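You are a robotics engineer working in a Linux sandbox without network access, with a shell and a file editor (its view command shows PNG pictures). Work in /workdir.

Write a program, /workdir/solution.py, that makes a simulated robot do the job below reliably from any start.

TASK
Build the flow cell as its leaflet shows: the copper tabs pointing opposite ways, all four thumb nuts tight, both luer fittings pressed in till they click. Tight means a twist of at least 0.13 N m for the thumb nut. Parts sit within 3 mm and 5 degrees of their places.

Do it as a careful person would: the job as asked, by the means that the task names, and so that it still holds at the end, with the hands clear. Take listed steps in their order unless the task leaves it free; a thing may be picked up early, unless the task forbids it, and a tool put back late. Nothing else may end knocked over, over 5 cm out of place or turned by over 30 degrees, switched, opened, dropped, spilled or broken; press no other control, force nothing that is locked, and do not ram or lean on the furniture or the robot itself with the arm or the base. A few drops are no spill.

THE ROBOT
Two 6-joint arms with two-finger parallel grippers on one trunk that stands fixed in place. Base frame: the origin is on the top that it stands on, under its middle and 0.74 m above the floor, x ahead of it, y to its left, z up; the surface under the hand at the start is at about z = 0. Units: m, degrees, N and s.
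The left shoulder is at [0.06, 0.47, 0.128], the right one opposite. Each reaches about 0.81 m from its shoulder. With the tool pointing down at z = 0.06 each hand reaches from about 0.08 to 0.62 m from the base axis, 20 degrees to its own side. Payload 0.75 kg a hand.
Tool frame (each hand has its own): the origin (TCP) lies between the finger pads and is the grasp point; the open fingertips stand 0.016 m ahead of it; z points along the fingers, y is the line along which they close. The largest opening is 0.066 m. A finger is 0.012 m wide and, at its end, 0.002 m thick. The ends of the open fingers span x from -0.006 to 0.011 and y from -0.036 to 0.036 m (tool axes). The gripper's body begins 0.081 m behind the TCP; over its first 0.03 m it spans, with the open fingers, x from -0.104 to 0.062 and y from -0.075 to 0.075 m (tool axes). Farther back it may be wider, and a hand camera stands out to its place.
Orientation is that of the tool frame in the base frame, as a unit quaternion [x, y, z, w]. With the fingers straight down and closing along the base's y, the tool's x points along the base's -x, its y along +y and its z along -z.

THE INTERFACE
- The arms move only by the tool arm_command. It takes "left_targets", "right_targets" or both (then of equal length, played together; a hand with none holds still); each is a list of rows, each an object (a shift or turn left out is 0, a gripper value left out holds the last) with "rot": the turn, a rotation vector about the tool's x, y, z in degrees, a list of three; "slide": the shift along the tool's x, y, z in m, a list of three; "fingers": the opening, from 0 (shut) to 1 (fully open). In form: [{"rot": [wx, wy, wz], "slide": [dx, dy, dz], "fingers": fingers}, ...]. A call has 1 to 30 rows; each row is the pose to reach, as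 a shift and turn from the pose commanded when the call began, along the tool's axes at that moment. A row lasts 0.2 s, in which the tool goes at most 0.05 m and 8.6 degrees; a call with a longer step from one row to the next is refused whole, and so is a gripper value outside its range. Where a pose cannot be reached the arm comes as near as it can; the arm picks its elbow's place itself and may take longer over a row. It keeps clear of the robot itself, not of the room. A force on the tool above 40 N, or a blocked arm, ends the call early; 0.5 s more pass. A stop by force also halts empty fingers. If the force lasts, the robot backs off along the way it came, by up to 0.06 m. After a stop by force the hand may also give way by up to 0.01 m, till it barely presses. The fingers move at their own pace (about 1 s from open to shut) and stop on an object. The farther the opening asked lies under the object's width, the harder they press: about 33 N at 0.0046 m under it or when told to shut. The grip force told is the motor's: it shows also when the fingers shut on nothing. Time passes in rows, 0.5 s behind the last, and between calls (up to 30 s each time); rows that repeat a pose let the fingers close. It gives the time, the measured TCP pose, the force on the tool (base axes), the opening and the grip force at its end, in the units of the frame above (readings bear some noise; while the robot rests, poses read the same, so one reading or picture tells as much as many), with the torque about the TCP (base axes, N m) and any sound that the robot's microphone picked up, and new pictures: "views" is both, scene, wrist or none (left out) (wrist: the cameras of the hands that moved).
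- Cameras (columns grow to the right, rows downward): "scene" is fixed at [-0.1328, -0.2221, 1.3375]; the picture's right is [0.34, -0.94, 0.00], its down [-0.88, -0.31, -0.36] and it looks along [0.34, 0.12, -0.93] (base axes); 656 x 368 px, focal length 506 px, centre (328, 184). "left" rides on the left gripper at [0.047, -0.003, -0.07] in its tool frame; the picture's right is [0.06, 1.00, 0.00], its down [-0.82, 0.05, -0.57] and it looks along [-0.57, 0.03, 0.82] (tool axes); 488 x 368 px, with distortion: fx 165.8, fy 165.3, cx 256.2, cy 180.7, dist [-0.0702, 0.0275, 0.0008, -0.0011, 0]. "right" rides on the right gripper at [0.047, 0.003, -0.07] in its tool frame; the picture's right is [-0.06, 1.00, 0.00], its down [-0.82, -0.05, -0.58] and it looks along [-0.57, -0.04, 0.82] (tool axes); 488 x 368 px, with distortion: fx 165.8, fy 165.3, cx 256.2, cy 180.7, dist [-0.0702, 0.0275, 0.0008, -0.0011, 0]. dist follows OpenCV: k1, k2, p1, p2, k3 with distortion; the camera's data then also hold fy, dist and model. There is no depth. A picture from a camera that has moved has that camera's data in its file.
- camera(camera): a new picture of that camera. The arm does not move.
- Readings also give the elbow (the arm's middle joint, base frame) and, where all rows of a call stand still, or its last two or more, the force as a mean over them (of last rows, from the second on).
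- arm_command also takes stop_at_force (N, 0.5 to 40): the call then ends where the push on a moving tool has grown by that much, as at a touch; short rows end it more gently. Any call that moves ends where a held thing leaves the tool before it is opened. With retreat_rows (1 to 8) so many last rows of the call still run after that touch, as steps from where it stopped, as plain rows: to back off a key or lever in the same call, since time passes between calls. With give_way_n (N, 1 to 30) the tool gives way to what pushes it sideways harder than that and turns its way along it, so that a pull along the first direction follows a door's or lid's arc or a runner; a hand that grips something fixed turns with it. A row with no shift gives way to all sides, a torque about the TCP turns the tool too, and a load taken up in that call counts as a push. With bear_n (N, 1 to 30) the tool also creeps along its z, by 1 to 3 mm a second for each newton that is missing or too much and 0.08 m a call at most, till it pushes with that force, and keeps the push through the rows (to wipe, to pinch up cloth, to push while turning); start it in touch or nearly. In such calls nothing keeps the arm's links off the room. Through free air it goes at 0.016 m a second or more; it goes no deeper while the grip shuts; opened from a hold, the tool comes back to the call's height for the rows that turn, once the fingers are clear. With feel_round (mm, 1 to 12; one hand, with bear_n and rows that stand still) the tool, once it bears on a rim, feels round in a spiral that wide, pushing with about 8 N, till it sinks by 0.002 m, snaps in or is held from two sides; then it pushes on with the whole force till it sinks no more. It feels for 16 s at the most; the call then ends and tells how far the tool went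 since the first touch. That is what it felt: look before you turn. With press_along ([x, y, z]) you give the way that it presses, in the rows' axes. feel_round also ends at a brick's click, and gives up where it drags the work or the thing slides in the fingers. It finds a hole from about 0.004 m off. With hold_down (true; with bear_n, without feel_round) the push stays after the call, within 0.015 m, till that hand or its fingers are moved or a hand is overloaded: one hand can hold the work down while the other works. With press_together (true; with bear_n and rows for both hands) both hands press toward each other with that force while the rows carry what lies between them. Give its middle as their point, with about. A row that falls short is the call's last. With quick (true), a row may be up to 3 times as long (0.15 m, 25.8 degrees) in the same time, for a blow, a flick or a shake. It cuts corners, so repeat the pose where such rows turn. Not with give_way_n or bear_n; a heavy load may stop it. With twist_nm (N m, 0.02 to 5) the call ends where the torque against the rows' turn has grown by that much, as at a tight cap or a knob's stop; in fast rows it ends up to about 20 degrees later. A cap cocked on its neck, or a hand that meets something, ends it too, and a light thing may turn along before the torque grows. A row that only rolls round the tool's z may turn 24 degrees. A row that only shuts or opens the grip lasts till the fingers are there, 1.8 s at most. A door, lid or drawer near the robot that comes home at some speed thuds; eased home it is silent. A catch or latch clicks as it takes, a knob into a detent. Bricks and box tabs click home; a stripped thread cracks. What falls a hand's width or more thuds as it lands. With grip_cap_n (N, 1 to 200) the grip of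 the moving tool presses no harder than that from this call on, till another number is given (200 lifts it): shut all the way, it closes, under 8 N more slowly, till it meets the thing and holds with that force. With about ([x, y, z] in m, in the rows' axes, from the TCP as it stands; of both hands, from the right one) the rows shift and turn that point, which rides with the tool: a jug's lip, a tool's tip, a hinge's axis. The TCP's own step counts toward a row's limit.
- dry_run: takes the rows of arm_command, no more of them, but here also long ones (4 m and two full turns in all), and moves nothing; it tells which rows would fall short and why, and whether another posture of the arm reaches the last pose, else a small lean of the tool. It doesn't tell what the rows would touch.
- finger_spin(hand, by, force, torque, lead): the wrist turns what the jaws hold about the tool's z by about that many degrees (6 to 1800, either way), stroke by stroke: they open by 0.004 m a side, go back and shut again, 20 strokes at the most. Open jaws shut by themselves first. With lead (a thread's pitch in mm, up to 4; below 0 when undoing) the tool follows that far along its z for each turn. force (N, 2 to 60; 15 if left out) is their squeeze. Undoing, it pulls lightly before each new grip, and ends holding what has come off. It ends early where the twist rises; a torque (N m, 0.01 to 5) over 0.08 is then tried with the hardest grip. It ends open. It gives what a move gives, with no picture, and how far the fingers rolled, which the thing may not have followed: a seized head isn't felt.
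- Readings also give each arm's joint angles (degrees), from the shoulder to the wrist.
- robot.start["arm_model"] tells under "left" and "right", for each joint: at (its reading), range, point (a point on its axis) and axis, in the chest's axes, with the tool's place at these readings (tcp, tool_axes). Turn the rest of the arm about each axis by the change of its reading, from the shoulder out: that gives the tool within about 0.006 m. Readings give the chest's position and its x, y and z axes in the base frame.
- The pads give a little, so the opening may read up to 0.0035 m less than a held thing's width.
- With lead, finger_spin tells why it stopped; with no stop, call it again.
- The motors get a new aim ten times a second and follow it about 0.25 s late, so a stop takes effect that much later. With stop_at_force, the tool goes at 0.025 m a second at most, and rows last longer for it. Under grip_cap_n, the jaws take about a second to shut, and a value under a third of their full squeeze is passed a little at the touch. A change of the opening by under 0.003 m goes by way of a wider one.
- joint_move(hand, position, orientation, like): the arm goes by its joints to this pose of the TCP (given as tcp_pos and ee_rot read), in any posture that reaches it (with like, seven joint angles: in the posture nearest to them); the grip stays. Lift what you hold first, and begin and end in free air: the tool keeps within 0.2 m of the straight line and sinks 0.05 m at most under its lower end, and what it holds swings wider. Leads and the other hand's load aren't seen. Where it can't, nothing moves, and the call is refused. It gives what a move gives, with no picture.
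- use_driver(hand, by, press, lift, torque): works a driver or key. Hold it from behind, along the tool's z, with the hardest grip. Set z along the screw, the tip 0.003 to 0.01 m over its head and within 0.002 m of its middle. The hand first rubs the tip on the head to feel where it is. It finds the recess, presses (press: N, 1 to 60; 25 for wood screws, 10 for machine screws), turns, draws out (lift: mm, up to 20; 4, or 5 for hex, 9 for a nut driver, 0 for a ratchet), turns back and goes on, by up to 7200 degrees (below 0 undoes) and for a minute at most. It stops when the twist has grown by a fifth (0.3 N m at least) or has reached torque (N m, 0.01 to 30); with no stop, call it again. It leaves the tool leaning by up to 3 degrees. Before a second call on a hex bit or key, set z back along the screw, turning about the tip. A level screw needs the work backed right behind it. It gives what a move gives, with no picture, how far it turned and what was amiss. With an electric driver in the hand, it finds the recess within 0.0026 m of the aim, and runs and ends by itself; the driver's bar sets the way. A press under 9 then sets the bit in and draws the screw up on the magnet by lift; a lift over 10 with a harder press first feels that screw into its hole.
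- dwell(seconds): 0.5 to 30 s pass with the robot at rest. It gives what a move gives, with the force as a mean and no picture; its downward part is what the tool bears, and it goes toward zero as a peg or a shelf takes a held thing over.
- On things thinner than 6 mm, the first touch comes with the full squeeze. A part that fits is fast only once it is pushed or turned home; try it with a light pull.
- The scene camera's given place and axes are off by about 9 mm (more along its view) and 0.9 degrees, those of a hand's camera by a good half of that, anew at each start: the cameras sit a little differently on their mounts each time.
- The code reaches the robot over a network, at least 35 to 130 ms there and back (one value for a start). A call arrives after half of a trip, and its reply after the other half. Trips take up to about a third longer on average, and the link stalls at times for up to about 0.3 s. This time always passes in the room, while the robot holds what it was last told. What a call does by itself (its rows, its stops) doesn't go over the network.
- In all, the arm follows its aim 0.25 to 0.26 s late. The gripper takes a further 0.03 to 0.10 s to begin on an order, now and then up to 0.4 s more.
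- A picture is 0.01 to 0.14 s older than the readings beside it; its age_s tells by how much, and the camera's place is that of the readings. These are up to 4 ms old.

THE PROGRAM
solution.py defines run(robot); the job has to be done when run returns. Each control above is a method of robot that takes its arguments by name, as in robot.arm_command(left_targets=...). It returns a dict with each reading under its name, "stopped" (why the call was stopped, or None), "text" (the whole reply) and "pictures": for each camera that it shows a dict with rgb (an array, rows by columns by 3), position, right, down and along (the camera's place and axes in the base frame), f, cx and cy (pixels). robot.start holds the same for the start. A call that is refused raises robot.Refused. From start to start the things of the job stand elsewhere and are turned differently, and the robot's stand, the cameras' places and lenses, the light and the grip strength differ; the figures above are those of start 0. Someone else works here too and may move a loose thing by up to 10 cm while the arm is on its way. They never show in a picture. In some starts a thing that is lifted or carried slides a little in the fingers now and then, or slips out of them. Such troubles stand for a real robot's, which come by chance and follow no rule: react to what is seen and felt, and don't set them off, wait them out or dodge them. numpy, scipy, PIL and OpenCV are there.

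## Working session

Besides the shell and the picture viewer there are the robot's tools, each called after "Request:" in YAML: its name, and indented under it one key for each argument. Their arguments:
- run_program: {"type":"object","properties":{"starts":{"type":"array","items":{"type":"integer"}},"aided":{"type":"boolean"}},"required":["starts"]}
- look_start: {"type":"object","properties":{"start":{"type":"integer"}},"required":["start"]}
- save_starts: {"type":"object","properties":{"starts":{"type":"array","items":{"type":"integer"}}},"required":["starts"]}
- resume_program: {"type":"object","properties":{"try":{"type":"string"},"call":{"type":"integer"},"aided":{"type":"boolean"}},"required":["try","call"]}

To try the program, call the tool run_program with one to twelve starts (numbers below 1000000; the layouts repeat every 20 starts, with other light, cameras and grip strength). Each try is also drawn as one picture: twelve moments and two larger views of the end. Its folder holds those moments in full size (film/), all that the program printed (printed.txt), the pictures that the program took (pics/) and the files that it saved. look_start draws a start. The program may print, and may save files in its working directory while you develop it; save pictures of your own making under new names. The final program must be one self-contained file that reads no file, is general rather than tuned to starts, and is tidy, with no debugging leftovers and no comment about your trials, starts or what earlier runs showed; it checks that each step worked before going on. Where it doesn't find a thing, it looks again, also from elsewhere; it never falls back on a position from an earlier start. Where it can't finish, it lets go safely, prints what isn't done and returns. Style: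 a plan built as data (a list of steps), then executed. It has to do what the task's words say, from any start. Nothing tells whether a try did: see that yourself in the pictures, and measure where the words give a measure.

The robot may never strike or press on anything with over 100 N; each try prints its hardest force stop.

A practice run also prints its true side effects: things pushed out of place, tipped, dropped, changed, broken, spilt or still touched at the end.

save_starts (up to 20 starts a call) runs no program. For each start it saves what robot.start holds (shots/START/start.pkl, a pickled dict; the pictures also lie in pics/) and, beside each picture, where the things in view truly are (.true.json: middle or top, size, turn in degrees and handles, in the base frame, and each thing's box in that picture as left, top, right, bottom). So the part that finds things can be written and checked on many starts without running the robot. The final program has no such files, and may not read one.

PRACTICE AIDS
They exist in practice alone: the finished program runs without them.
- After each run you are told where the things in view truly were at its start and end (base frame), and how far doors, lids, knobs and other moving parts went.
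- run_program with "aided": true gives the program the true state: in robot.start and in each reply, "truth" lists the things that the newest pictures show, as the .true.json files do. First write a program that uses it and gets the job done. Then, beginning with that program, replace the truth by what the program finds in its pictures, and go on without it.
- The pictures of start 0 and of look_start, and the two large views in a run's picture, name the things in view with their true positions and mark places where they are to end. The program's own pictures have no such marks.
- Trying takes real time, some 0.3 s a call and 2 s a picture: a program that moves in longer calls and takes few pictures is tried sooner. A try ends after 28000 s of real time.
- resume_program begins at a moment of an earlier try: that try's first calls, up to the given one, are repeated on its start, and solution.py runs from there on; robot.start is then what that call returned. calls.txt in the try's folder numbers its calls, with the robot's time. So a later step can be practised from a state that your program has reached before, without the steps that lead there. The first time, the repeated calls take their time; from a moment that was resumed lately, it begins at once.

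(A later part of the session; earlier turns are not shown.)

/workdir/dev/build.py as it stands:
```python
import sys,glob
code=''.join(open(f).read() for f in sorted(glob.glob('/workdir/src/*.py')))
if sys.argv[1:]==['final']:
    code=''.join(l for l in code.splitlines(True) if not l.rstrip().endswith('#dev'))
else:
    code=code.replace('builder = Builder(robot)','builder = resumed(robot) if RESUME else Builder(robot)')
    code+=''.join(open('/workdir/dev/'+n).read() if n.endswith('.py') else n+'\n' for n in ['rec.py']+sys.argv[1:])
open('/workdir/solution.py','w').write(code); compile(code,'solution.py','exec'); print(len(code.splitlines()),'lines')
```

```bash
cd /workdir; sed -n 1,380p src/f_skills.py
```

```text
# ---------------------------------------------------------------- skills

PAD = 3.5 * MM
BITE = {"felt": 3 * MM, "end plate": 10 * MM, "nut": 10 * MM, "luer": 18 * MM, "lying luer": 9.2 * MM,
        "leaning nut": 13 * MM, "lying nut": 13 * MM, "upturned nut": 12.5 * MM}
LOWEST_TILT, TIP = 38, 74
ASKEW = spread_of((1.5, 1.5, 3), (4, 4, 1.5))
TUMBLED = spread_of((4, 4, 5), (7, 7, 5))
STACKED = spread_of((1, 1, 0.5), (0.3, 0.3, 1))
TRUNK = [solid((0.05, 0.05), 0, 0.06), solid((0.035, 0.035), 0, 0.3)]
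WORK_AREA = (0.31, -0.1), (0.33, 0.62)
LOOKOUTS = ((0.27, 40), (0.25, 80), (0.42, 55), (0.42, 15), (0.25, -5))
SNUG, TIGHT, TIGHT_ENOUGH = 0.1, 0.2, 0.16
STROKE = 270
TOUCH = 5


def bite(kind):
    """How far below a part's top the fingertips reach."""
    return BITE.get(kind, 9 * MM)


def grip_on(kind, turn, tilt):
    """A tool pose in a part's frame that holds the part between the fingertips."""
    tips = HEIGHT[kind] - bite(kind)
    off_axis = 0 if kind == "nut" else PAD
    back = 3.5 * MM * (kind == "lying luer")
    grip = level((0, 0, 0), turn) @ pointing_down((-back, 0, tips + 3 * MM), 0, tilt)
    grip = grip @ frame((-off_axis, 0, 3 * MM - FINGERTIP))
    return raised(grip, tips - lowest(grip)) if kind == "felt" else grip


def lowest(tool):
    """The height of the fingertips' lowest corner."""
    return apply(tool, [(PAD + x, 0, FINGERTIP) for x in (-4 * MM, 4 * MM)])[:, 2].min()


def opening_for(kind):
    return min(width_of(kind) + 12 * MM, FULL_OPENING)


def rest_alike(a, b):
    if a.kind in ROUND:
        return b.kind in ROUND
    return a.kind == b.kind and abs(wrap(heading(a.pose) - heading(b.pose), symmetry_of(a.kind))) < 30


def awkwardness(arm, pose):
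    """How unfit a tool pose is for an arm, together with the pose above it."""
    turned = abs(wrap(heading(pose) - arm.chain.bearing(pose)))
    above = at_height(pose, max(pose[2, 3] + 0.03, 0.115))
    return max(arm.chain.strain(pose), arm.chain.strain(above)) ** 2 + turned / 600


@dataclass
class Choice:
    """Which arm takes which part, by which grip, to which seat: on the cell, or on the table if toppled."""
    cost: float
    arm: Arm
    part: Part
    grip: np.ndarray
    seat: np.ndarray


class Builder:
    """Knows where the parts lie and carries out the steps."""

    def __init__(self, robot):
        self.robot = robot
        self.arms = [Arm(robot, side) for side in ("right", "left")]
        self.cell = self.choice = self.home = None
        self.loose, self.missed, self.taken = [], [], []
        self.dips = self.doubts = 0

    # ---- getting about

    def outlook(self, arm, radius, inward):
        """A pose high over the table, so far from the shoulder and so many degrees inward."""
        yaw = -inward * np.sign(arm.chain.shoulder[1])
        return level((*arm.chain.shoulder[:2], 0.25), yaw) @ pointing_down((radius, 0, 0))

    def park(self, arm):
        goal = self.outlook(arm, 0.25, 10)
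        if apart(arm.pose, goal) > 0.03 or arm.pose[2, 3] < 0.2:
            arm.travel(goal)

    def take_turn(self, arm):
        for other in self.arms:
            if other is not arm:
                self.park(other)

    # ---- searching

    def surveys(self):
        """Pictures of the table from one place after another, each with the area that it shows."""
        def overview():
            return View(self.robot.camera(camera="scene")["pictures"]["scene"]), *WORK_AREA

        self.take_turn(None)
        yield overview()
        for arm in self.arms:
            self.take_turn(arm)
            for radius, inward in LOOKOUTS:
                arm.travel(self.outlook(arm, radius, inward), FULL_OPENING)
                if radius < 0.3:
                    yield overview()
                yield arm.look(), self.outlook(arm, radius + 0.08, inward)[:2, 3], 0.22

    def search(self, kind):
        """The loose parts of a kind. If none is known, it looks till one shows plainly."""
        doubtful, surveys = [], self.surveys()
        while not any(name_of(part.kind) == kind for part in self.loose):
            view, middle, span = next(surveys, (None,) * 3)
            if view is None and not doubtful:
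                self.missed = []
                raise Trouble(f"no {kind} is to be seen")
            if view is None:
                self.loose.append(max(doubtful, key=lambda part: part.score))
                break
            view.cover(self.cell.pose, self.cell.boxes(), 0.01)
            for part in view.recognise(kind, middle, span, 3 * MM):
                part.score -= 0.15 * sum(name_of(other.kind) == kind and apart(part.pose, other.pose) < 0.04
                                         for other in self.missed)
                if part.score > PLAIN - 0.1: log("   candidate", kind, round(part.score, 2), xyz(part.pose))  #dev
                if part.score > PLAIN - 0.1:
                    (self.loose if part.score > PLAIN else doubtful).append(part)
        return [part for part in self.loose if name_of(part.kind) == kind]

    def spot(self, arm, part):
        """Looks for a loose part where it is thought to be, where glare is forgiven, and round about."""
        view = arm.look()
        view.cover(self.cell.pose, self.cell.boxes())
        found = [other for other in view.recognise(name_of(part.kind), part.pose[:2, 3], 0.15, 2.5 * MM)
                 if other.score > PLAIN or (part.kind != "felt" and apart(other.pose, part.pose) < 0.04)]
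        found.sort(key=lambda other: 2 * apart(other.pose, part.pose) - other.score)
        log("   spot", part.kind, xyz(part.pose), [(round(float(p.score), 2), xyz(p.pose)[[0, 1, 3]].round().tolist()) for p in found])  #dev
        for other in found:
            for spread in (LOOSELY, TUMBLED) if other.kind in FLAT else (ON_TABLE_OR_MAT,):
                arm.expect(spread)
                seen = arm.behold(view, other, other.pose, 0.8 if other.kind in FLAT else 0.85)
                if seen or (other.kind not in FLAT and other.score > PLAIN - 0.15):
                    part.kind, part.pose = other.kind, other.pose
                    arm.chain.reckon_with(part)
                    return part.kind in FLAT or self.examine(arm, part)
        return False

    def examine(self, arm, part):
        """Finds out from near by how a nut or luer rests, from more sides while there is doubt.

        Tells whether there is one at all.
        """
        here, scores = arm.pose, 0
        side = np.sign(wrap(arm.chain.bearing(here) - heading(here)))
        for looks, turn in enumerate((0, 45, -30), 1):
            place = (*part.pose[:2, 3], HEIGHT[part.kind] + 0.044)
            pose = pointing_down(place, heading(here) + side * turn, tilt_of(here))
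            arm.glide(arm.chain.tucked(pose, here), opening=opening_for(part.kind))
            view = arm.look()
            stances = view.stances(part)
            scores = scores + np.array([other.score + 0.05 * (other.kind in ROUND) for other in stances])
            best = stances[scores.argmax()]
            rival = max(score for other, score in zip(stances, scores) if not rest_alike(other, best))
            log("   stance", view.tag[0], best.kind, xyz(best.pose), round(scores.max() / looks, 2), round(scores.max() - rival, 2))  #dev
            if scores.max() - rival > 0.15:
                break
        part.kind = view.way_up(inverse(view.pose) @ best.pose) if best.kind in STANDING_NUTS else best.kind
        part.pose = level((*best.pose[:2, 3], 0), heading(best.pose) * (best.kind not in ROUND))
        arm.expect(ON_TABLE_OR_MAT)
        return scores.max() / looks > 0.6

    def vantages(self, arm, view, tool):
        """Poses near the given one, first those from which the cell shows best past fingers and load."""
        cell, options = self.cell, []
        rim = apply(cell.pose, np.vstack([rectangle(SLAB + 12 * MM, SLAB_TOP),
                                          rectangle(PLATE + 8 * MM, cell.top())])[:, :3])
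        for turn in (0, 40, -40, 80, -80):
            for x in (-0.12, -0.06, -0.03, 0, 0.03, 0.06, 0.1):
                for y in (0, 0.06, -0.06, 0.1, -0.1, 0.14, -0.14):
                    stand = level((*cell.pose[:2, 3], 0.16), heading(tool) + turn)
                    pose = stand @ pointing_down((x, y, 0), 0, tilt_of(tool))
                    shown = view.shows(apply(inverse(pose @ arm.mount), rim)[None]).mean()
                    options.append((1.5 * np.hypot(x, y) + abs(turn) / 600 - shown, pose))
        taken = []
        for _, pose in sorted(options, key=lambda option: option[0]):
            if all(apart(pose, other) > 0.07 for other in taken):
                if arm.chain.strain(pose) < 0.9 and not self.crowding(pose):
                    taken.append(pose)
                    yield pose

    def sight_cell(self, arm, view):
        """Measures the cell where it is thought to be, or else round about."""
        cell = self.cell
        arm.expect(LOOSELY)
        ground = level((*cell.pose[:2, 3], 0), heading(cell.pose))
        if arm.behold(view, cell, ground, 0.75):
            return True
        for _, pose in view.match(cell, ground, 0.16, 2 * MM, 3):
            turn = wrap(heading(pose) - heading(ground), 180)
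            if arm.behold(view, cell, level(pose[:3, 3], heading(ground) + turn), 0.8):
                return True
        return False

    def find_cell(self, arm, tool):
        """Gets a plain sight of the cell with the tool held much as given; tells whether it did."""
        view = arm.look()
        near = apart(arm.pose, self.cell.pose) < 0.1 and arm.pose[2, 3] > CARRY_HEIGHT - 0.01
        if near and not arm.load and self.sight_cell(arm, view):
            return True
        for pose in islice(self.vantages(arm, view, tool), 4):
            arm.travel(pose)
            if self.sight_cell(arm, arm.look()):
                return True
        return False

    def come_over(self, arm, tool):
        """Measures the cell anew and brings the tool to a pose in its frame, high over it."""
        if not self.find_cell(arm, self.cell.pose @ tool):
            raise Trouble("the base isn't where it was")
        arm.travel(self.cell.pose @ tool)
        self.watch(arm, self.cell)

    def watch(self, arm, target):
        """Measures the cell, or the topmost plate past the rods and what is on them."""
        view = arm.look()
        if target is not self.cell:
            view.cover(self.cell.pose, self.cell.rods() + self.cell.fittings())
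        return arm.glimpse(view, target)

    def top_plate(self, arm):
        """Turns the arm's attention from the cell to its topmost plate."""
        plate = self.cell.plates()[-1]
        arm.expect(STACKED)
        return Part(plate.kind, self.cell.pose @ plate.pose)

    # ---- choosing

    def crowding(self, tool):
        """Zero if the hand's body is well clear of the trunk and the cell, one if it touches."""
        points = apply(tool, hand_points())
        tower, half = solid(PLATE, 0, ROD_TOP + 0.01)
        return ramp(min(gap(points, *box) for box in [*TRUNK, (self.cell.pose @ tower, half)]), 0.02, 0)

    def cost(self, arm, tool):
        return awkwardness(arm, tool) + 2 * self.crowding(tool)

    def venture(self, arm, tool):
        """Like cost, for a hand that leans low: it had better keep over ground where parts have lain."""
        points = apply(tool, hand_points())
        known = np.array([part.pose[:2, 3] for part in (self.cell, *self.taken, *self.loose)])
        ways = np.linalg.norm(points[points[:, 2] < 0.08, None, :2] - known, axis=2).min(1)
        return self.cost(arm, tool) + 2 * ramp(ways.max(initial=0), 0.08, 0.14)

    def rightings(self, arm, part):
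        """Ways to take a toppled nut and set it down nearer to upright, where a nut has stood.

        The hand can tip it by little less than a right angle. If the nut lies askew for that, it is only moved.
        """
        kind, left = part.kind, max(TOPPLED[part.kind] - TIP, 0)
        clearings = [other for other in self.taken if other.kind == "nut"] or [part]
        places = [level(other.pose[:3, 3], yaw) for other in clearings for yaw in range(0, 360, 30)]
        steep, tip = grip_on(kind, 0, LOWEST_TILT), tipped(kind, left) @ inverse(tipped(kind))
        again = np.array([self.venture(arm, place @ steep) for place in places])
        giving = np.array([self.venture(arm, place @ tip @ steep) for place in places]) + again * (left > 30)
        for turn in range(0, 360, 30 if kind in ROUND else 360):
            turned = level((0, 0, 0), turn)
            yield Choice(self.venture(arm, part.pose @ turned @ steep) + giving.min(), arm, part,
                         turned @ steep, places[giving.argmin()] @ tip @ inverse(turned))
        for turn in range(0, 360, 90 if kind in ROUND else 180):
            for grip in (grip_on(kind, turn, tilt) for tilt in (0, 15, 30)):
                cost, index = min((again[i] + self.venture(arm, places[i] @ grip), i) for i in again.argsort()[:4])
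                yield Choice(self.venture(arm, part.pose @ grip) + cost + giving.min() + 0.5, arm, part, grip, places[index])

    def choose(self, part, place, ways, yaws):
        """The best way to bring a part to a place on the cell.

        The tool may arrive turned by any of the ways, and the part by any of the yaws. A lying
        luer arrives with the hand leaning far over, which only has room between the nuts.
        """
        if part.kind in TOPPLED and name_of(part.kind) == "nut":
            return min((way for arm in self.arms for way in self.rightings(arm, part)), key=lambda way: way.cost)
        options, tilts, upright = [], (0, 10, 20, 28, 35), np.eye(4)
        turns = range(0, 360, 30 if part.kind in ROUND else 180)
        if part.kind == "lying luer":
            tilts, upright = (LOWEST_TILT,), inverse(tipped(part.kind))
            ways = [side * (90 + np.sign(place[0]) * off) for side in (1, -1) for off in (16, 21)]
        for tilt in tilts:
            leaning = tilt / 50 + (part.kind == "luer" and tilt > 30)
            grips = {turn: grip_on(part.kind, turn, tilt) for turn in turns}
            for arm in self.arms:
                taking = {turn: self.cost(arm, part.pose @ grips[turn]) for turn in turns}
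                giving = {way: self.cost(arm, self.cell.pose @ level(place, way) @ upright @ grips[0]) for way in ways}
                options += [Choice(taking[turn] + giving[way] + leaning - 4 * part.score, arm, part, grips[turn],
                                   level(place, way - turn * (part.kind != "lying luer")))
                            for turn in turns for way in ways if not yaws or (way - turn) % 360 in yaws]
        return min(options, key=lambda option: option.cost)

    def next_port(self):
        """A free port. The one that suits a hand leaning over is kept for last, in case a luer lies."""
        cell, lying = self.cell, Part("lying luer", self.cell.pose)
        taken = [part.pose[:2, 3].tolist() for part in cell.fitted if part.kind == "luer"]
        return max(((*port, cell.top() - LUER_STEM) for port in PORTS.tolist() if port not in taken),
                   key=lambda place: self.choose(lying, place, (), ()).cost)

    # ---- handling

    def fit(self, kind, place, lower, ways=(0, 180), yaws=()):
        """Brings a part over its place on the cell, lowers it in the given way and lets go of it.

        One that slips out right over its place counts as fitted too, since the next step checks that.
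        """
        if not any(arm.load for arm in self.arms):
            self.take_up(kind, place, ways, yaws)
        arm, seat = self.choice.arm, self.choice.seat
        try:
            self.come_over(arm, at_height(seat, ROD_TOP + 0.025) @ inverse(arm.hold))
            lower(arm, seat)
        except Dropped as trouble:
            if kind == "luer" or apart(arm.pose @ arm.hold, self.cell.pose @ seat) > 0.02:
                raise
            print(f"{trouble} over its place")
        arm.load = None
        arm.fingers(opening_for(kind) - 5 * MM * (kind == "luer"))
        self.cell.fitted.append(Part(kind, seat))
        arm.glide(at_height(arm.pose, CARRY_HEIGHT), 0.015)

    def retake(self, arm, height, least):
        """Takes the part fitted last up again, if it shows about so far above its place."""
        view, fitted = arm.look(), self.cell.fitted[-1]
        pose, top = raised(self.cell.pose @ fitted.pose, height), (0, 0, HEIGHT[fitted.kind])
        fit = view.grope(inverse(view.pose) @ pose, fitted.edges, TUMBLED)
        part = Part(fitted.kind, view.pose @ fit.pose)
        log("   retake", part.kind, round(fit.support, 2), round(fit.shown, 2), show(inverse(pose) @ part.pose))  #dev
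        if fit.support > least and part.pose[2, 3] > pose[2, 3] - 8 * MM:
            flat = level(apply(part.pose, top) - top, heading(part.pose))
            arm.expect(TUMBLED)
            self.pick(arm, part, inverse(part.pose) @ flat @ self.choice.grip)
            self.undo(f"the {part.kind} stood above its place")

    def undo(self, why):
        """Counts the part fitted last as not fitted."""
        self.cell.fitted.pop()
        raise Missing(why)

    def take_up(self, kind, place, ways, yaws):
        """Finds a part and picks it up; a toppled nut is set upright first."""
        for _ in range(6):
            self.choice = choice = self.approach(kind, place, ways, yaws)
            arm, part = choice.arm, choice.part
            (self.right_luer if part.kind == "lying luer" else self.pick)(arm, part, choice.grip)
            self.home = arm.load.pose
            self.taken.append(Part(part.kind, part.pose))
            if arm.load.kind == kind:
                return
            self.home = choice.seat
            self.put_back()
        raise Trouble(f"the {kind} won't stand upright")

    def approach(self, kind, place, ways, yaws):
        """Goes over a part of a kind with the arm that suits it, and returns how to take it."""
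        spotted = None
        for _ in range(8):
            choice = min((self.choose(part, place, ways, yaws) for part in self.search(kind)),
                         key=lambda choice: choice.cost)
            arm, part = choice.arm, choice.part
            log("CHOICE", kind, arm.side, round(choice.cost + 4 * part.score, 2), "tilt", round(180 - lean(choice.grip)), xyz(part.pose), "call", self.robot.n)  #dev
            if spotted == (arm, part):
                return choice
            self.take_turn(arm)
            for back in (0.02, 0.09):
                tool = part.pose @ choice.grip
                tilt = 10 if part.kind in TOPPLED else tilt_of(tool)
                stand = level((*tool[:2, 3], CARRY_HEIGHT + 0.005), heading(tool))
                stand = stand @ pointing_down((-back - 0.1 * np.tan(np.radians(tilt)), 0, 0), 0, tilt)
                arm.travel(arm.chain.tucked(stand, tool), FULL_OPENING)
                if self.spot(arm, part):
                    spotted, part.score = (arm, part), 1.5
                    break
            else:
                self.loose.remove(part)
```

```bash
cd /workdir; sed -n 381,761p src/f_skills.py
```

```text
                self.missed.append(part)
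        raise Trouble(f"no {kind} stays in sight")

    def pick(self, arm, part, grip):
        self.hover(arm, part, grip)
        self.lift(arm, part, grip)

    def right_luer(self, arm, part, grip):
        """Takes a lying luer, and counts the end toward the camera as its top."""
        forward = level((0, 0, 0), heading(grip))
        self.pick(arm, part, grip)
        part.pose = part.pose @ forward
        arm.load, arm.hold = Part("luer", part.pose @ tipped(part.kind)), arm.hold @ forward @ tipped(part.kind)

    def turn_round(self, arm, part):
        """Lays a luer back that was taken by the wrong end, and turns it round on the table."""
        self.put_back()
        self.loose.pop()
        arm.travel(at_height(part.pose @ grip_on(part.kind, 0, 0), CARRY_HEIGHT))
        arm.expect(LOOSELY)
        self.pick(arm, part, grip_on(part.kind, 0, 0))
        bearing = arm.chain.bearing(arm.pose)
        self.home = level(part.pose[:3, 3], bearing + np.copysign(155, wrap(heading(arm.pose) - bearing)))
        self.put_back()

    def hover(self, arm, part, grip):
        """Looks at a part from ever nearer, and ends with open fingers just over it."""
        clear = HEIGHT[part.kind] - lowest(grip) + 8 * MM
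        above = raised(part.pose @ grip, clear + 0.02)
        if abs(wrap(heading(above) - heading(arm.pose))) > 20 or apart(above, arm.pose) > 0.05:
            arm.travel(at_height(above, max(CARRY_HEIGHT - 0.03, above[2, 3])))
        arm.glide(above, opening=opening_for(part.kind))
        least = 0.7 if part.kind in FLAT else 0.6
        for _ in range(3):
            view = arm.look()
            seen = arm.behold(view, part, part.pose, least)
            if not seen:
                arm.waver()
                seen = arm.behold(view, part, part.pose, least)
            if not seen or abs(wrap(heading(part.pose @ grip) - heading(above))) > 20:
                raise Trouble(f"the {part.kind} doesn't lie as it seemed to")
            way = apart(arm.pose, part.pose @ grip)
            arm.settle(raised(part.pose @ grip, clear), 1.3 * MM, 5)
            if way < 6 * MM:
                break

    def lift(self, arm, part, grip):
        if not (self.pinch if part.kind == "felt" else self.clasp)(arm, part, grip):
            arm.fingers(opening_for(part.kind))
            arm.glide(raised(arm.pose, 0.04), 0.01)
            raise Trouble(f"the fingers didn't get hold of the {part.kind}")
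        arm.load, arm.hold = part, inverse(arm.pose) @ part.pose
        arm.hold[1, 3] = 0
        self.loose = [other for other in self.loose if other is not part]
        self.dips = 0
        arm.glide(raised(arm.pose, 0.04), 0.008)

    def clasp(self, arm, part, grip):
        """Lowers the fingers round a part and shuts them; tells whether they hold it."""
        arm.glide(part.pose @ grip, 0.005, stop_at_force=15)
        log("   at grip", show(inverse(part.pose @ grip) @ arm.pose), arm.push)  #dev
        short = arm.pose[2, 3] - (part.pose @ grip)[2, 3]
        return short < bite(part.kind) - 1 * MM and self.close_on(arm, part.kind)

    def pinch(self, arm, part, grip):
        """Takes the felt by its upper edge, whose height it feels first; the rest must stand clear."""
        part.pose = raised(part.pose, self.touch(arm, raised(part.pose @ grip, bite(part.kind)), 12 * MM))
        goal, lead = part.pose @ grip, 0.0
        for _ in range(4):
            arm.fingers(opening_for(part.kind))
            arm.settle(raised(goal, lead), 1.2 * MM, 3)
            holds, short = self.close_on(arm, part.kind), arm.pose[2, 3] - goal[2, 3]
            log("   pinch", show(inverse(goal) @ arm.pose), arm.push)  #dev
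            if holds and abs(short) < 0.7 * MM:
                return True
            lead -= 0.6 * short if holds else max(short, 0.5 * MM)
        return holds and abs(short) < 1.3 * MM

    def close_on(self, arm, kind):
        """Shuts the fingers, and tells whether they stopped at the width of the part."""
        arm.fingers(0)
        log("   width", arm.opening, arm.reply[arm.side + "_grip_force"])  #dev
        return abs(arm.opening - width_of(kind) + 1 * MM) < 3 * MM

    def measure(self, arm, target, place):
        """The load's pose in the frame of a place on the target, from a new picture."""
        self.doubts = 0 if self.watch(arm, target) else self.doubts + 1
        if self.doubts >= 3:
            self.doubts = 0
            arm.waver()
            raise Trouble(f"the {target.kind} isn't where it seemed to be")
        miss = inverse(target.pose @ place) @ arm.pose @ arm.hold
        log("   miss", show(miss), arm.reply[arm.side + "_wrist_force"])  #dev
        return miss

    def align(self, arm, target, place, tolerance=0.9 * MM):
        """Holds the load at a place on the target, as the camera sees the two."""
        for _ in range(4):
            arm.settle(target.pose @ place @ inverse(arm.hold), tolerance, 4)
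            miss = self.measure(arm, target, place)
            if np.hypot(*miss[:2, 3]) < tolerance + 0.3 * MM and lean(miss) < 2 and not self.doubts:
                if abs(heading(miss)) < 1 or arm.load.kind in ROUND:
                    return
        if np.linalg.norm(miss[:3, 3]) > 5 * MM:
            raise Trouble(f"the {arm.load.kind} can't be lined up")

    def dip(self, arm, target, mouth, aside, depth):
        """Lowers the load gently at a mouth, a pose in the target's frame; tells where it got to."""
        goal = target.pose @ mouth @ frame((*aside, 0)) @ inverse(arm.hold)
        arm.run_up(raised(goal, 1 * MM), depth + 1 * MM)
        arm.sink(goal[2, 3] - depth, TOUCH)
        log("   dip", self.dips, aside * 1000)  #dev
        return self.measure(arm, target, mouth)

    def insert(self, arm, target, mouth, depth, enough):
        """Dips the load into a mouth till it sinks in far enough.

        Each dip makes up for where the earlier ones came down, and after some it feels round.
        """
        lead = np.zeros(2)
        for _ in range(8):
            radius = min(0.5 * MM * np.sqrt(max(self.dips - 1, 0)), 2.2 * MM)
            around = radius * np.array([np.cos(2.4 * self.dips), np.sin(2.4 * self.dips)])
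            miss = self.dip(arm, target, mouth, lead + around, depth)
            if miss[2, 3] < -enough and np.hypot(*miss[:2, 3]) < 3 * MM and lean(miss) < 4.5:
                return
            self.dips += 1
            lead = np.clip(lead - 0.4 * (miss[:2, 3] - around), -4 * MM, 4 * MM)
            if miss[2, 3] < -2 * MM:
                arm.glide(raised(arm.pose, 5 * MM - miss[2, 3]), 0.006, free=False)
        raise Trouble(f"the {arm.load.kind} won't go in")

    def lower_plate(self, arm, seat):
        """Threads a plate onto the four rods, and takes it down till it or the fingertips meet the stack."""
        cell = self.cell
        self.align(arm, cell, at_height(seat, ROD_TOP + 5 * MM))
        self.insert(arm, cell, at_height(seat, ROD_TOP), 9 * MM, 5.5 * MM)
        tips = lowest(inverse(arm.hold))
        arm.glide(cell.pose @ raised(seat, max(-tips, 0) + 0.8 * MM) @ inverse(arm.hold), 0.007, free=False)
        log("   down", show(inverse(cell.pose @ seat) @ arm.pose @ arm.hold), arm.reply[arm.side + "_wrist_force"])  #dev

    def lower_felt(self, arm, seat):
        """Sets the felt into the window of the topmost frame, till the fingertips reach the rim."""
        plate = self.cell.plates()[-1]
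        window, mouth = self.top_plate(arm), raised(inverse(plate.pose) @ seat, HEIGHT[plate.kind])
        arm.glide(window.pose @ raised(mouth, 0.025) @ inverse(arm.hold))
        self.watch(arm, window)
        self.align(arm, window, raised(mouth, 6 * MM))
        tips = lowest(inverse(arm.hold))
        log("   tips", tips * 1000)  #dev
        self.insert(arm, window, mouth, tips + 1 * MM, tips - 1.9 * MM)

    def lower_nut(self, arm, seat):
        """Slides a nut over the end of its rod, down to the thread."""
        self.align(arm, self.cell, at_height(seat, ROD_TOP + 5 * MM))
        self.insert(arm, self.cell, at_height(seat, ROD_TOP), 7 * MM, 4 * MM)

    def lower_luer(self, arm, seat):
        """Pushes a luer into a port of the end plate till it clicks."""
        if self.choice.part.kind == "lying luer" and not arm.look().shows_bore(inverse(arm.mount) @ arm.hold):
            self.turn_round(arm, self.choice.part)
            raise Trouble("the luer lay the wrong way round")
        lid, mouth = self.top_plate(arm), raised(inverse(self.cell.plates()[-1].pose) @ seat, LUER_STEM)
        arm.glide(lid.pose @ raised(mouth, 0.015) @ inverse(arm.hold))
        self.watch(arm, lid)
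        self.align(arm, lid, raised(mouth, 5 * MM))
        arm.sounds = ""
        self.insert(arm, lid, mouth, 6.5 * MM, 3.5 * MM)
        for _ in range(14):
            if "snap" in arm.sounds or arm.push > arm.idle + 21:
                break
            arm.send([raised(arm.aim, -depth * MM) for depth in (1, 2, 2)])
            log("   press", show(inverse(lid.pose @ mouth) @ arm.pose @ arm.hold), arm.push, arm.sounds)  #dev
        if "snap" not in arm.sounds or self.measure(arm, lid, mouth)[2, 3] > -4.5 * MM:
            raise Trouble("no click was heard from the luer")

    def put_back(self):
        """Sets a load down where it was taken from."""
        for arm in self.arms:
            if arm.load:
                part = Part(arm.load.kind, level(self.home[:3, 3], heading(self.home)))
                goal = self.home @ inverse(arm.hold)
                arm.travel(raised(goal, 0.02))
                arm.settle(raised(goal, 5 * MM), 1.5 * MM, 3)
                arm.sink(goal[2, 3] - 2.5 * MM, TOUCH - 2)
                arm.load = None
                arm.fingers(opening_for(part.kind))
                self.loose.append(part)

    def inspect_plate(self, arm):
        """Whether the topmost plate shows at all, and whether it is seen to lie flat at its seat."""
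        cell, view = self.cell, arm.look()
        below, plate = [cell, *cell.plates()][-2:]
        view.cover(cell.pose, cell.rods())
        seat = inverse(view.pose) @ cell.pose @ plate.pose
        fit = view.grope(seat, plate.edges, ASKEW)
        miss = inverse(seat) @ fit.pose
        log("   CHECK", plate.kind, round(fit.support, 2), round(fit.shown, 2), show(miss))  #dev
        near_truth(self.robot, self.cell.pose, plate.kind)  #dev
        there = view.shows_colour(seat, plate, below)
        return there, there and fit.support > 0.65 and lean(miss) < 2 and np.linalg.norm(miss[:3, 3]) < 3.5 * MM

    def touch(self, arm, goal, opening):
        """Presses the fingertips on what they should meet at a pose; tells how far above it they stop."""
        arm.fingers(opening)
        arm.glide(raised(goal, 0.022), 0.012)
        arm.settle(raised(goal, 0.014), 1.2 * MM, 3)
        arm.sink(goal[2, 3] - 6 * MM, TOUCH + 2)
        height = arm.pose[2, 3] - goal[2, 3]
        log("   pat", opening, (arm.pose[:3, 3] - goal[:3, 3]) * 1000, arm.push)  #dev
        arm.glide(raised(arm.pose, 0.015), 0.008, free=False)
        return height

    def pat(self, arm, opening):
        """Touches the part laid last; tells how far above its place its top is."""
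        part = self.cell.fitted[-1]
        tool = self.cell.pose @ part.pose @ self.choice.grip
        top = (self.cell.pose @ part.pose)[2, 3] + HEIGHT[part.kind]
        return self.touch(arm, raised(tool, top - lowest(tool)), opening)

    def straddle(self, rod):
        """Brings open, upright fingers round the nut on a rod, with the wrist rolled back."""
        cell = self.cell
        grip = level((*RODS[rod], cell.top())) @ grip_on("nut", 0, 0)

        arm = min(self.arms, key=lambda arm: arm.chain.strain(arm.upright((cell.pose @ grip)[:3, 3]))
                  + 0.3 * (apart(arm.pose, cell.pose) > 0.1))

        def tool():
            return arm.upright((cell.pose @ grip)[:3, 3], -STROKE / 2)

        self.take_turn(arm)
        if abs(arm.opening - opening_for("nut")) > 2 * MM:
            arm.fingers(opening_for("nut"))
        self.come_over(arm, inverse(cell.pose) @ at_height(tool(), CARRY_HEIGHT))
        for _ in range(2):
            arm.settle(at_height(tool(), ROD_TOP + 0.014 + FINGERTIP), 1.3 * MM, 4)
            self.watch(arm, cell)
            if apart(arm.pose, tool()) < 1.6 * MM:
                break
        arm.glide(tool(), 0.005, stop_at_force=15)
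        near_truth(self.robot, cell.pose @ grip, "nut", 0.01)  #dev
        log("   straddle", arm.side, rod, round(arm.rolled), (inverse(cell.pose @ grip) @ arm.pose)[:3, 3] * 1000, round(lean(arm.pose), 1))  #dev
        if np.linalg.norm(arm.pose[:3, 3] - tool()[:3, 3]) > 5 * MM:
            self.leave_nut(arm)
            raise Trouble("the fingers didn't get round the nut")
        return arm

    def leave_nut(self, arm):
        arm.fingers(opening_for("nut"))
        arm.glide(at_height(arm.pose, CARRY_HEIGHT), 0.015)

    # ---- steps

    def calibrate(self, side):
        """Parks an arm and finds out how its camera sits."""
        arm = next(arm for arm in self.arms if arm.side == side)
        self.park(arm)
        views = []
        for opening in (FULL_OPENING, 0.03):
            arm.fingers(opening)
            views.append((View(self.robot.camera(camera=side)["pictures"][side]), arm.opening))
        if not arm.find_mount(views):
            arm.travel(self.outlook(arm, 0.3, 30))
            raise Trouble(f"the {side} camera doesn't show its fingers")
        log("mount", show(arm.mount))  #dev

    def locate(self, kind):
        """Finds the base."""
        for view, middle, span in self.surveys():
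            cell = Cell(kind, level((*middle, 0)))
            for score, cell.pose in view.match(cell, cell.pose, span, 3 * MM, 2):
                log("   candidate", kind, round(score, 2), xyz(cell.pose))  #dev
                self.cell = cell
                arm = min(self.arms, key=lambda arm: np.linalg.norm(arm.chain.wrist(pointing_down(cell.pose[:3, 3]))))
                self.take_turn(arm)
                if score > PLAIN - 0.1 and self.find_cell(arm, arm.upright(cell.pose[:3, 3])):
                    return
        raise Trouble("the base isn't to be seen")

    def stack(self, kind):
        """Lays a plate on the stack; a second copper plate with its tab the other way."""
        cell = self.cell
        yaws = [round(heading(plate.pose) + 180) % 360 for plate in cell.plates() if plate.kind == kind == "copper"]
        self.fit(kind, (0, 0, cell.top()), self.lower_plate, yaws=yaws)

    def bed_down(self, kind):
        """Sees that the plate lies flat on the stack, and presses it down if it doesn't."""
        arm, cell = self.choice.arm, self.cell
        there, flat = self.inspect_plate(arm)
        if flat:
            return
        self.retake(arm, ROD_TOP - self.choice.seat[2, 3], 0.75)
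        self.come_over(arm, at_height(self.choice.seat @ self.choice.grip, CARRY_HEIGHT + 0.005))
        if not there and not self.inspect_plate(arm)[0]:
            self.undo(f"the {kind} isn't on the stack")
        height = self.pat(arm, 48 * MM)
        arm.glide(at_height(arm.pose, CARRY_HEIGHT), 0.015, opening=FULL_OPENING)
        if not self.inspect_plate(arm)[1] and height > 3 * MM:
            raise Trouble(f"the {kind} hangs on the rods")

    def inlay(self, kind):
        """Lays the felt into the topmost frame."""
        self.fit(kind, self.cell.plates()[-1].pose[:3, 3], self.lower_felt)

    def tuck_in(self, kind):
        """Feels that the felt is flush with its frame, and takes it up again if it isn't."""
        arm = self.choice.arm
        rim = self.pat(arm, 42 * MM)
        proud = self.pat(arm, 12 * MM) - rim
        arm.glide(at_height(arm.pose, ROD_TOP + 0.025), 0.015, opening=opening_for(kind))
        arm.look(); near_truth(self.robot, self.cell.pose, kind)  #dev
        if proud < -2.8 * MM and rim < 2.8 * MM:
            self.undo("the frame is empty")
        if proud > 1.2 * MM or rim > 4 * MM:
            self.retake(arm, rim + proud, 0.6)
            raise Trouble("the felt stands out of the frame")

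    def put_on(self, rod):
        """Sets a nut on a rod."""
        self.fit("nut", (*RODS[rod], ROD_TOP - 8 * MM), self.lower_nut, range(0, 360, 30))

    def run_down(self, rod):
        """Spins the nut down till two strokes in a row are stopped, keeping the hand over the rod."""
        arm, nut = self.straddle(rod), self.cell.fitted[-1]
        start, place, stops = arm.aim, arm.pose[:3, 3], 0
        for stroke in range(16):
            if not self.close_on(arm, "nut"):
                absent = stroke == 0 and arm.opening < 8 * MM
                self.leave_nut(arm)
                if absent:
                    self.undo("there is no nut on the rod")
                raise Trouble("the fingers lost the nut")
            stops = 0 if arm.roll(STROKE / 2 - arm.rolled, 4 if stops else 23, twist_nm=SNUG) else stops + 1
            log("   stroke", stroke, round(arm.rolled), "T", round(arm.torque, 2), "w", arm.opening, (arm.pose[:3, 3] - place) * 1000)  #dev
            if stops == 2:
                nut.pose = at_height(nut.pose, self.cell.top())
                self.leave_nut(arm)
                return
            arm.fingers(2 * NUT_RADIUS + 8 * MM)
            if not stops:
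                start = frame(np.clip(0.7 * (place - arm.pose[:3, 3]), -3 * MM, 3 * MM)) @ start
            turned = arm.rolled + STROKE / 2
            arm.send([start @ level((0, 0, 0), angle) for angle in np.linspace(turned, 0, int(abs(turned) / 23) + 2)])
            if np.linalg.norm(arm.pose[:3, 3] - place) > 6 * MM:
                break
        self.leave_nut(arm)
        raise Trouble("the nut isn't down yet")

    def wring_nut(self, rod):
        """Turns a nut on in small steps till it is tight; returns their torques less the wrist's friction.

        Fingers that slip on the nut wander off it, which ends the turn too.
        """
        arm = self.straddle(rod)
        idle = np.mean([arm.wring() for _ in range(5)])
        if not self.close_on(arm, "nut"):
            self.leave_nut(arm)
            raise Trouble("the fingers didn't get hold of the nut")
        place, twists = arm.pose, [arm.wring() - idle for _ in range(3)]
        while arm.rolled < STROKE / 2 and apart(arm.pose, place) < 2.3 * MM and np.median(twists[-3:]) < TIGHT:
            twists.append(arm.wring() - idle)
        log("   tighten", rod, round(idle * 100), np.round(np.array(twists) * 100).astype(int), round(apart(arm.pose, place) * 1000, 1), arm.opening)  #dev
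        self.leave_nut(arm)
        return twists

    def tighten(self, rod):
        """Tightens a nut over again till it is tight from the very start of a new grip."""
        reached = 0
        for _ in range(4):
            twists = self.wring_nut(rod)
            if np.median(twists[1:4]) > TIGHT - 0.01:
                return
            reached = max(reached, np.sort(twists)[-2])
        if reached < TIGHT_ENOUGH:
            raise Trouble("the nut isn't tight yet")

    def press_in(self, kind):
        """Presses a luer fitting into a free port."""
        self.fit(kind, self.next_port(), self.lower_luer)
        self.choice.arm.look(); near_truth(self.robot, self.cell.pose, "luer")  #dev
```

```bash
cd /workdir; ls runs | tail -8; for r in 032_start220 032_start221; do echo == $r; awk '/STEP inlay/{f=1} /STEP stack gasket/{if(f&&c++>=0&&g)exit} f{print; g=1}' runs/$r/trace.txt | grep -E "STEP|TROUBLE|DROP|retake|pat|pinch|dip|miss|tips|truth" | cut -c1-170 | head -70; done
```

```text
031_start220
031_start221
031_start222
031_start228
032_start220
032_start221
032_start222
032_start228
== 032_start220
STEP inlay felt attempt 0 call 188
   pat 0.012 [ 0.7  1.5 -1.1] 12.6
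   pinch [ 0.1 -0.3 -0.2  0.3  0.  -0.4] 2.0
   miss [-0.6  0.4 -1.2 -0.4  0.7  0.3] [-1.0, -0.5, 2.9]
STEP tuck_in felt attempt 0 call 220
   pat 0.042 [1.7 0.7 0.6] 11.7
   pat 0.012 [0.  0.6 8. ] 11.8
      truth cell base [0.305, -0.03, 0.041] -90.0 0 [0.0, 0.082]
      truth carbon felt block [0.303, -0.032, 0.054] -90.0 0 [0.051, 0.058]
   retake felt 0.97 1.0 [-4.2  1.9  2.7 -0.3 -0.4 -0. ]
   pat 0.012 [ 1.2 -0.4 -3.1] 9.8
   pinch [ 0.7 -2.   0.5  0.   0.2  0.2] 4.9
TROUBLE tuck_in felt the felt stood above its place
      truth: [('cell', [305, -30, 41], -90.0, 0), ('copper', [229, 242, 16], 97.0, 0), ('gasket', [409, 254, 16], -83.0, 0), ('graphite', [424, 130, 18], -83.0, 0), ('end
STEP inlay felt attempt 0 call 257
   miss [ 0.1  0.2  0.7 -0.1  0.1  0.2] [0.3, 1.1, 1.7]
   tips 5.979311077517091
   dip 0 [0. 0.]
   miss [ 0.5 -0.6 -5.3 -0.3  5.3 -0.4] [0.1, 2.2, 4.4]
   dip 1 [-0.2  0.2]
   miss [-0.8 -0.3 -1.1 -0.2 -0.4 -0.1] [-0.5, 0.6, 8.7]
   dip 2 [ 0.2 -0.2]
   miss [ 1.2 -1.3 -1.2 -0.  -0.5  0. ] [-0.5, 0.8, 9.4]
   dip 3 [0.1 1.2]
   miss [ 0.6 -0.4 -4.  -0.1  3.6 -0.3] [1.2, 2.0, 9.3]
   dip 4 [-1.3  0.9]
   miss [-0.9 -0.  -0.3 -0.4 -0.7 -0.1] [-0.9, -1.3, 9.0]
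   dip 5 [0.5 0.4]
   miss [-1.7 -0.9  0.9 -0.2  0.1  0.3] [0.4, 1.2, 11.6]
   dip 6 [0.4 2.2]
   miss [-0.4 -0.   0.8  0.4 -4.1  1. ] [-0.3, -1.6, 9.9]
   dip 7 [0.1 0.5]
   miss [ 4.  -0.8  1.4 -0.7  2.1 -0.1] [-0.7, -0.1, 13.4]
TROUBLE inlay felt the felt won't go in
      truth: [('cell', [305, -30, 41], -90.0, 0), ('copper', [229, 242, 16], 97.0, 0), ('gasket', [409, 254, 16], -83.0, 0), ('graphite', [424, 130, 18], -83.0, 0), ('end
STEP inlay felt attempt 1 call 288
   miss [ 0.1  0.1  1.8  0.2 -0.2 -0.3] [0.3, 0.4, 2.9]
   tips 3.9031952325529957
   dip 8 [1.2 0.5]
   miss [ 2.2 -0.2 -0.8 -0.6 -0.4  0.1] [1.1, 0.5, 8.8]
   dip 9 [-1.7  0.8]
   miss [ 0.3  0.9 -2.7 -0.2  2.1  0.1] [0.7, 0.3, 9.0]
STEP tuck_in felt attempt 1 call 305
   pat 0.042 [0.5 1.6 0.7] 12.6
   pat 0.012 [ 0.4  0.9 -0.1] 11.3
      truth cell base [0.305, -0.03, 0.041] -90.0 0 [0.0, 0.082]
      truth carbon felt block [0.305, -0.03, 0.046] -90.0 0 [0.043, 0.05]
== 032_start221
STEP inlay felt attempt 0 call 243
   pat 0.012 [ 0.9  0.6 -0.4] 13.4
   pinch [ 0.2 -0.   0.5  0.   0.   0.1] 2.3
   miss [-0.4 -0.8 -1.   0.1  0.2 -0.1] [-0.3, 1.6, 2.1]
STEP tuck_in felt attempt 0 call 278
   pat 0.042 [0.4 1.7 0.4] 14.5
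   pat 0.012 [-0.8  0.4  4.2] 14.4
      truth cell base [0.239, -0.125, 0.041] -89.0 0 [0.0, 0.082]
      truth carbon felt block [0.239, -0.124, 0.05] -89.0 11 [0.043, 0.058]
   retake felt 1.0 1.0 [-1.   0.4  4.6  1.2 -7.9 -0. ]
   pat 0.012 [ 1.1 -0.4 -4.3] 11.3
   pinch [ 0.4 -1.5  0.1  0.1 -0.1  0.4] 3.2
TROUBLE tuck_in felt the felt stood above its place
      truth: [('cell', [239, -125, 41], -89.0, 0), ('gasket', [400, 149, 16], -110.0, 0), ('graphite', [357, 31, 18], -110.0, 0), ('copper', [350, -410, 16], -90.0, 0), (
STEP inlay felt attempt 0 call 316
   miss [-1.5  0.3  1.4 -0.2 -1.4  0.1] [-0.1, -0.4, 1.4]
   miss [-0.9 -0.7 -0.   0.2  0.  -0.2] [0.0, -1.9, 0.9]
   tips 2.822596004614465
   dip 0 [0. 0.]
   miss [-0.9 -0.4  3.3 -0.1 -3.4  0.4] [0.6, 2.3, 11.7]
   dip 1 [0.4 0.2]
   miss [-1.1 -1.9  8.1 -1.4  5.4 -1.3] [2.2, 1.0, 14.7]
   dip 2 [0.8 0.4]
   miss [-1.6 -7.7  6.8 -1.1 -0.3 -0.4] [2.5, -1.6, 19.6]
   dip 3 [1.9 4.4]
   miss [ 4.5 -1.2  2.3 -1.3  8.8 -1. ] [-0.1, -4.4, 21.1]
   dip 4 [-1.   3.8]
   miss [-0.9  0.8  0.1 -0.4  0.5  0.3] [1.1, -1.1, 11.0]
   dip 5 [0.7 3.1]
   miss [ 0.8  2.8  0.  -0.5  0.1  0.4] [0.6, -1.7, 8.0]
   dip 6 [-0.4  3.4]
   miss [-2.5  3.7  3.8  0.   3.1  0.6] [-0.9, -3.2, 8.4]
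   dip 7 [0.2 0.2]
   miss [ 3.9  0.1 -1.4 -0.2  2.8 -0. ] [-0.9, -3.4, 11.2]
TROUBLE inlay felt the felt won't go in
      truth: [('cell', [239, -125, 41], -89.0, 0), ('gasket', [400, 149, 16], -110.0, 0), ('graphite', [357, 31, 18], -110.0, 0), ('copper', [350, -410, 16], -90.0, 0), (
STEP inlay felt attempt 1 call 347
   miss [ 0.5  0.1  0.6 -0.1 -0.2  0. ] [0.1, 0.7, 2.7]
   tips 2.784618078657694
   dip 8 [1.2 0.5]
   miss [ 0.9  0.6 -3.4  0.3 -0.2 -0.2] [0.4, 0.6, 2.9]
STEP tuck_in felt attempt 1 call 362
   pat 0.042 [-0.1  0.9  0.1] 16.3
   pat 0.012 [-0.1  1.6 -0.6] 13.6
      truth cell base [0.239, -0.125, 0.041] -89.0 0 [0.0, 0.082]
      truth carbon felt block [0.238, -0.124, 0.046] -89.0 0 [0.043, 0.05]
```

```bash
cd /workdir; cp -r src tmp/src_v6; cat > dev/lint.py <<'E'
import ast,sys,re,collections
src=open('/workdir/solution.py').read(); t=ast.parse(src)
words=collections.Counter(re.findall(r'[A-Za-z_]\w*',src))
for n in ast.walk(t):
    names=[]
    if isinstance(n,(ast.FunctionDef,ast.ClassDef)): names=[n.name]
    elif isinstance(n,ast.alias): names=[n.asname or n.name]
    elif isinstance(n,ast.Name) and isinstance(n.ctx,ast.Store): names=[n.id]
    elif isinstance(n,ast.Attribute) and isinstance(n.ctx,ast.Store): names=[n.attr]
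    for x in names:
        if words[x]<2 and x!='_': print('once',x,getattr(n,'lineno',0))
for f in ast.walk(t):
    if isinstance(f,ast.FunctionDef):
        st={n.id for n in ast.walk(f) if isinstance(n,ast.Name) and isinstance(n.ctx,ast.Store)}|{a.arg for a in f.args.args}
        ld={n.id for n in ast.walk(f) if isinstance(n,ast.Name) and isinstance(n.ctx,ast.Load)}
        if st-ld-{'_','self'}: print('unused in',f.name,st-ld-{'_','self'})
import builtins,symtable
g=set(dir(builtins))|{s.get_name() for s in symtable.symtable(src,'x','exec').get_symbols() if s.is_assigned() or s.is_imported() or s.is_namespace()}
def walk(tb):
    for s in tb.get_symbols():
        if s.is_global() and s.is_referenced() and s.get_name() not in g: print('undefined',s.get_name(),tb.get_name())
    for c in tb.get_children(): walk(c)
walk(symtable.symtable(src,'x','exec'))
L=src.splitlines(); print(len(L),'lines; >100:',sum(len(l)>100 for l in L),'>110:',sum(len(l)>110 for l in L))
for i,l in enumerate(L,1):
    if len(l)>110: print(i,len(l),l.strip()[:70])
E
python3 dev/build.py final; python3 dev/lint.py; cat dev/ed.py
```

```text
1975 lines
unused in bed_down {'cell'}
undefined self top
1975 lines; >100: 79 >110: 16
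661 113 fields = [edge_directions(self.lookup(self.image, pixels)) * clear[...
665 111 yaws = np.linspace(0, symmetry, int(np.radians(symmetry) * radius / (2
718 112 middle = np.average(grid, (0, 1), paint.T * (np.linalg.norm(grid - mid
1006 112 path += [joints - rise * depth / 0.01 for depth in np.linspace(0, beyo
1442 112 The hand can tip it by little less than a right angle. If the nut lies
1456 115 cost, index = min((again[i] + self.venture(arm, places[i] @ grip), i) 
1457 125 yield Choice(self.venture(arm, part.pose @ grip) + cost + giving.min()
1466 113 return min((way for arm in self.arms for way in self.rightings(arm, pa
1477 119 giving = {way: self.cost(arm, self.cell.pose @ level(place, way) @ upr
1478 113 options += [Choice(taking[turn] + giving[way] + leaning - 4 * part.sco
1576 112 arm.load, arm.hold = Part("luer", part.pose @ tipped(part.kind)), arm.
1754 112 return there, there and fit.support > 0.65 and lean(miss) < 2 and np.l
1823 118 arm = min(self.arms, key=lambda arm: np.linalg.norm(arm.chain.wrist(po
1832 116 yaws = [round(heading(plate.pose) + 180) % 360 for plate in cell.plate
1890 118 arm.send([start @ level((0, 0, 0), angle) for angle in np.linspace(tur
1907 111 while arm.rolled < STROKE / 2 and apart(arm.pose, place) < 2.3 * MM an
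def edit(p, *pairs):
    p='/workdir/src/'+p; s=open(p).read()
    for a,b in pairs:
        assert s.count(a)==1,(p,a,s.count(a))
        s=s.replace(a,b)
    open(p,'w').write(s)
def swap(p, start, end, new):
    p='/workdir/src/'+p; s=open(p).read(); assert s.count(start)==1,(start,s.count(start)); a=s.index(start); b=s.index(end,a+1) if end else len(s)
    open(p,'w').write(s[:a]+new+s[b:])
```

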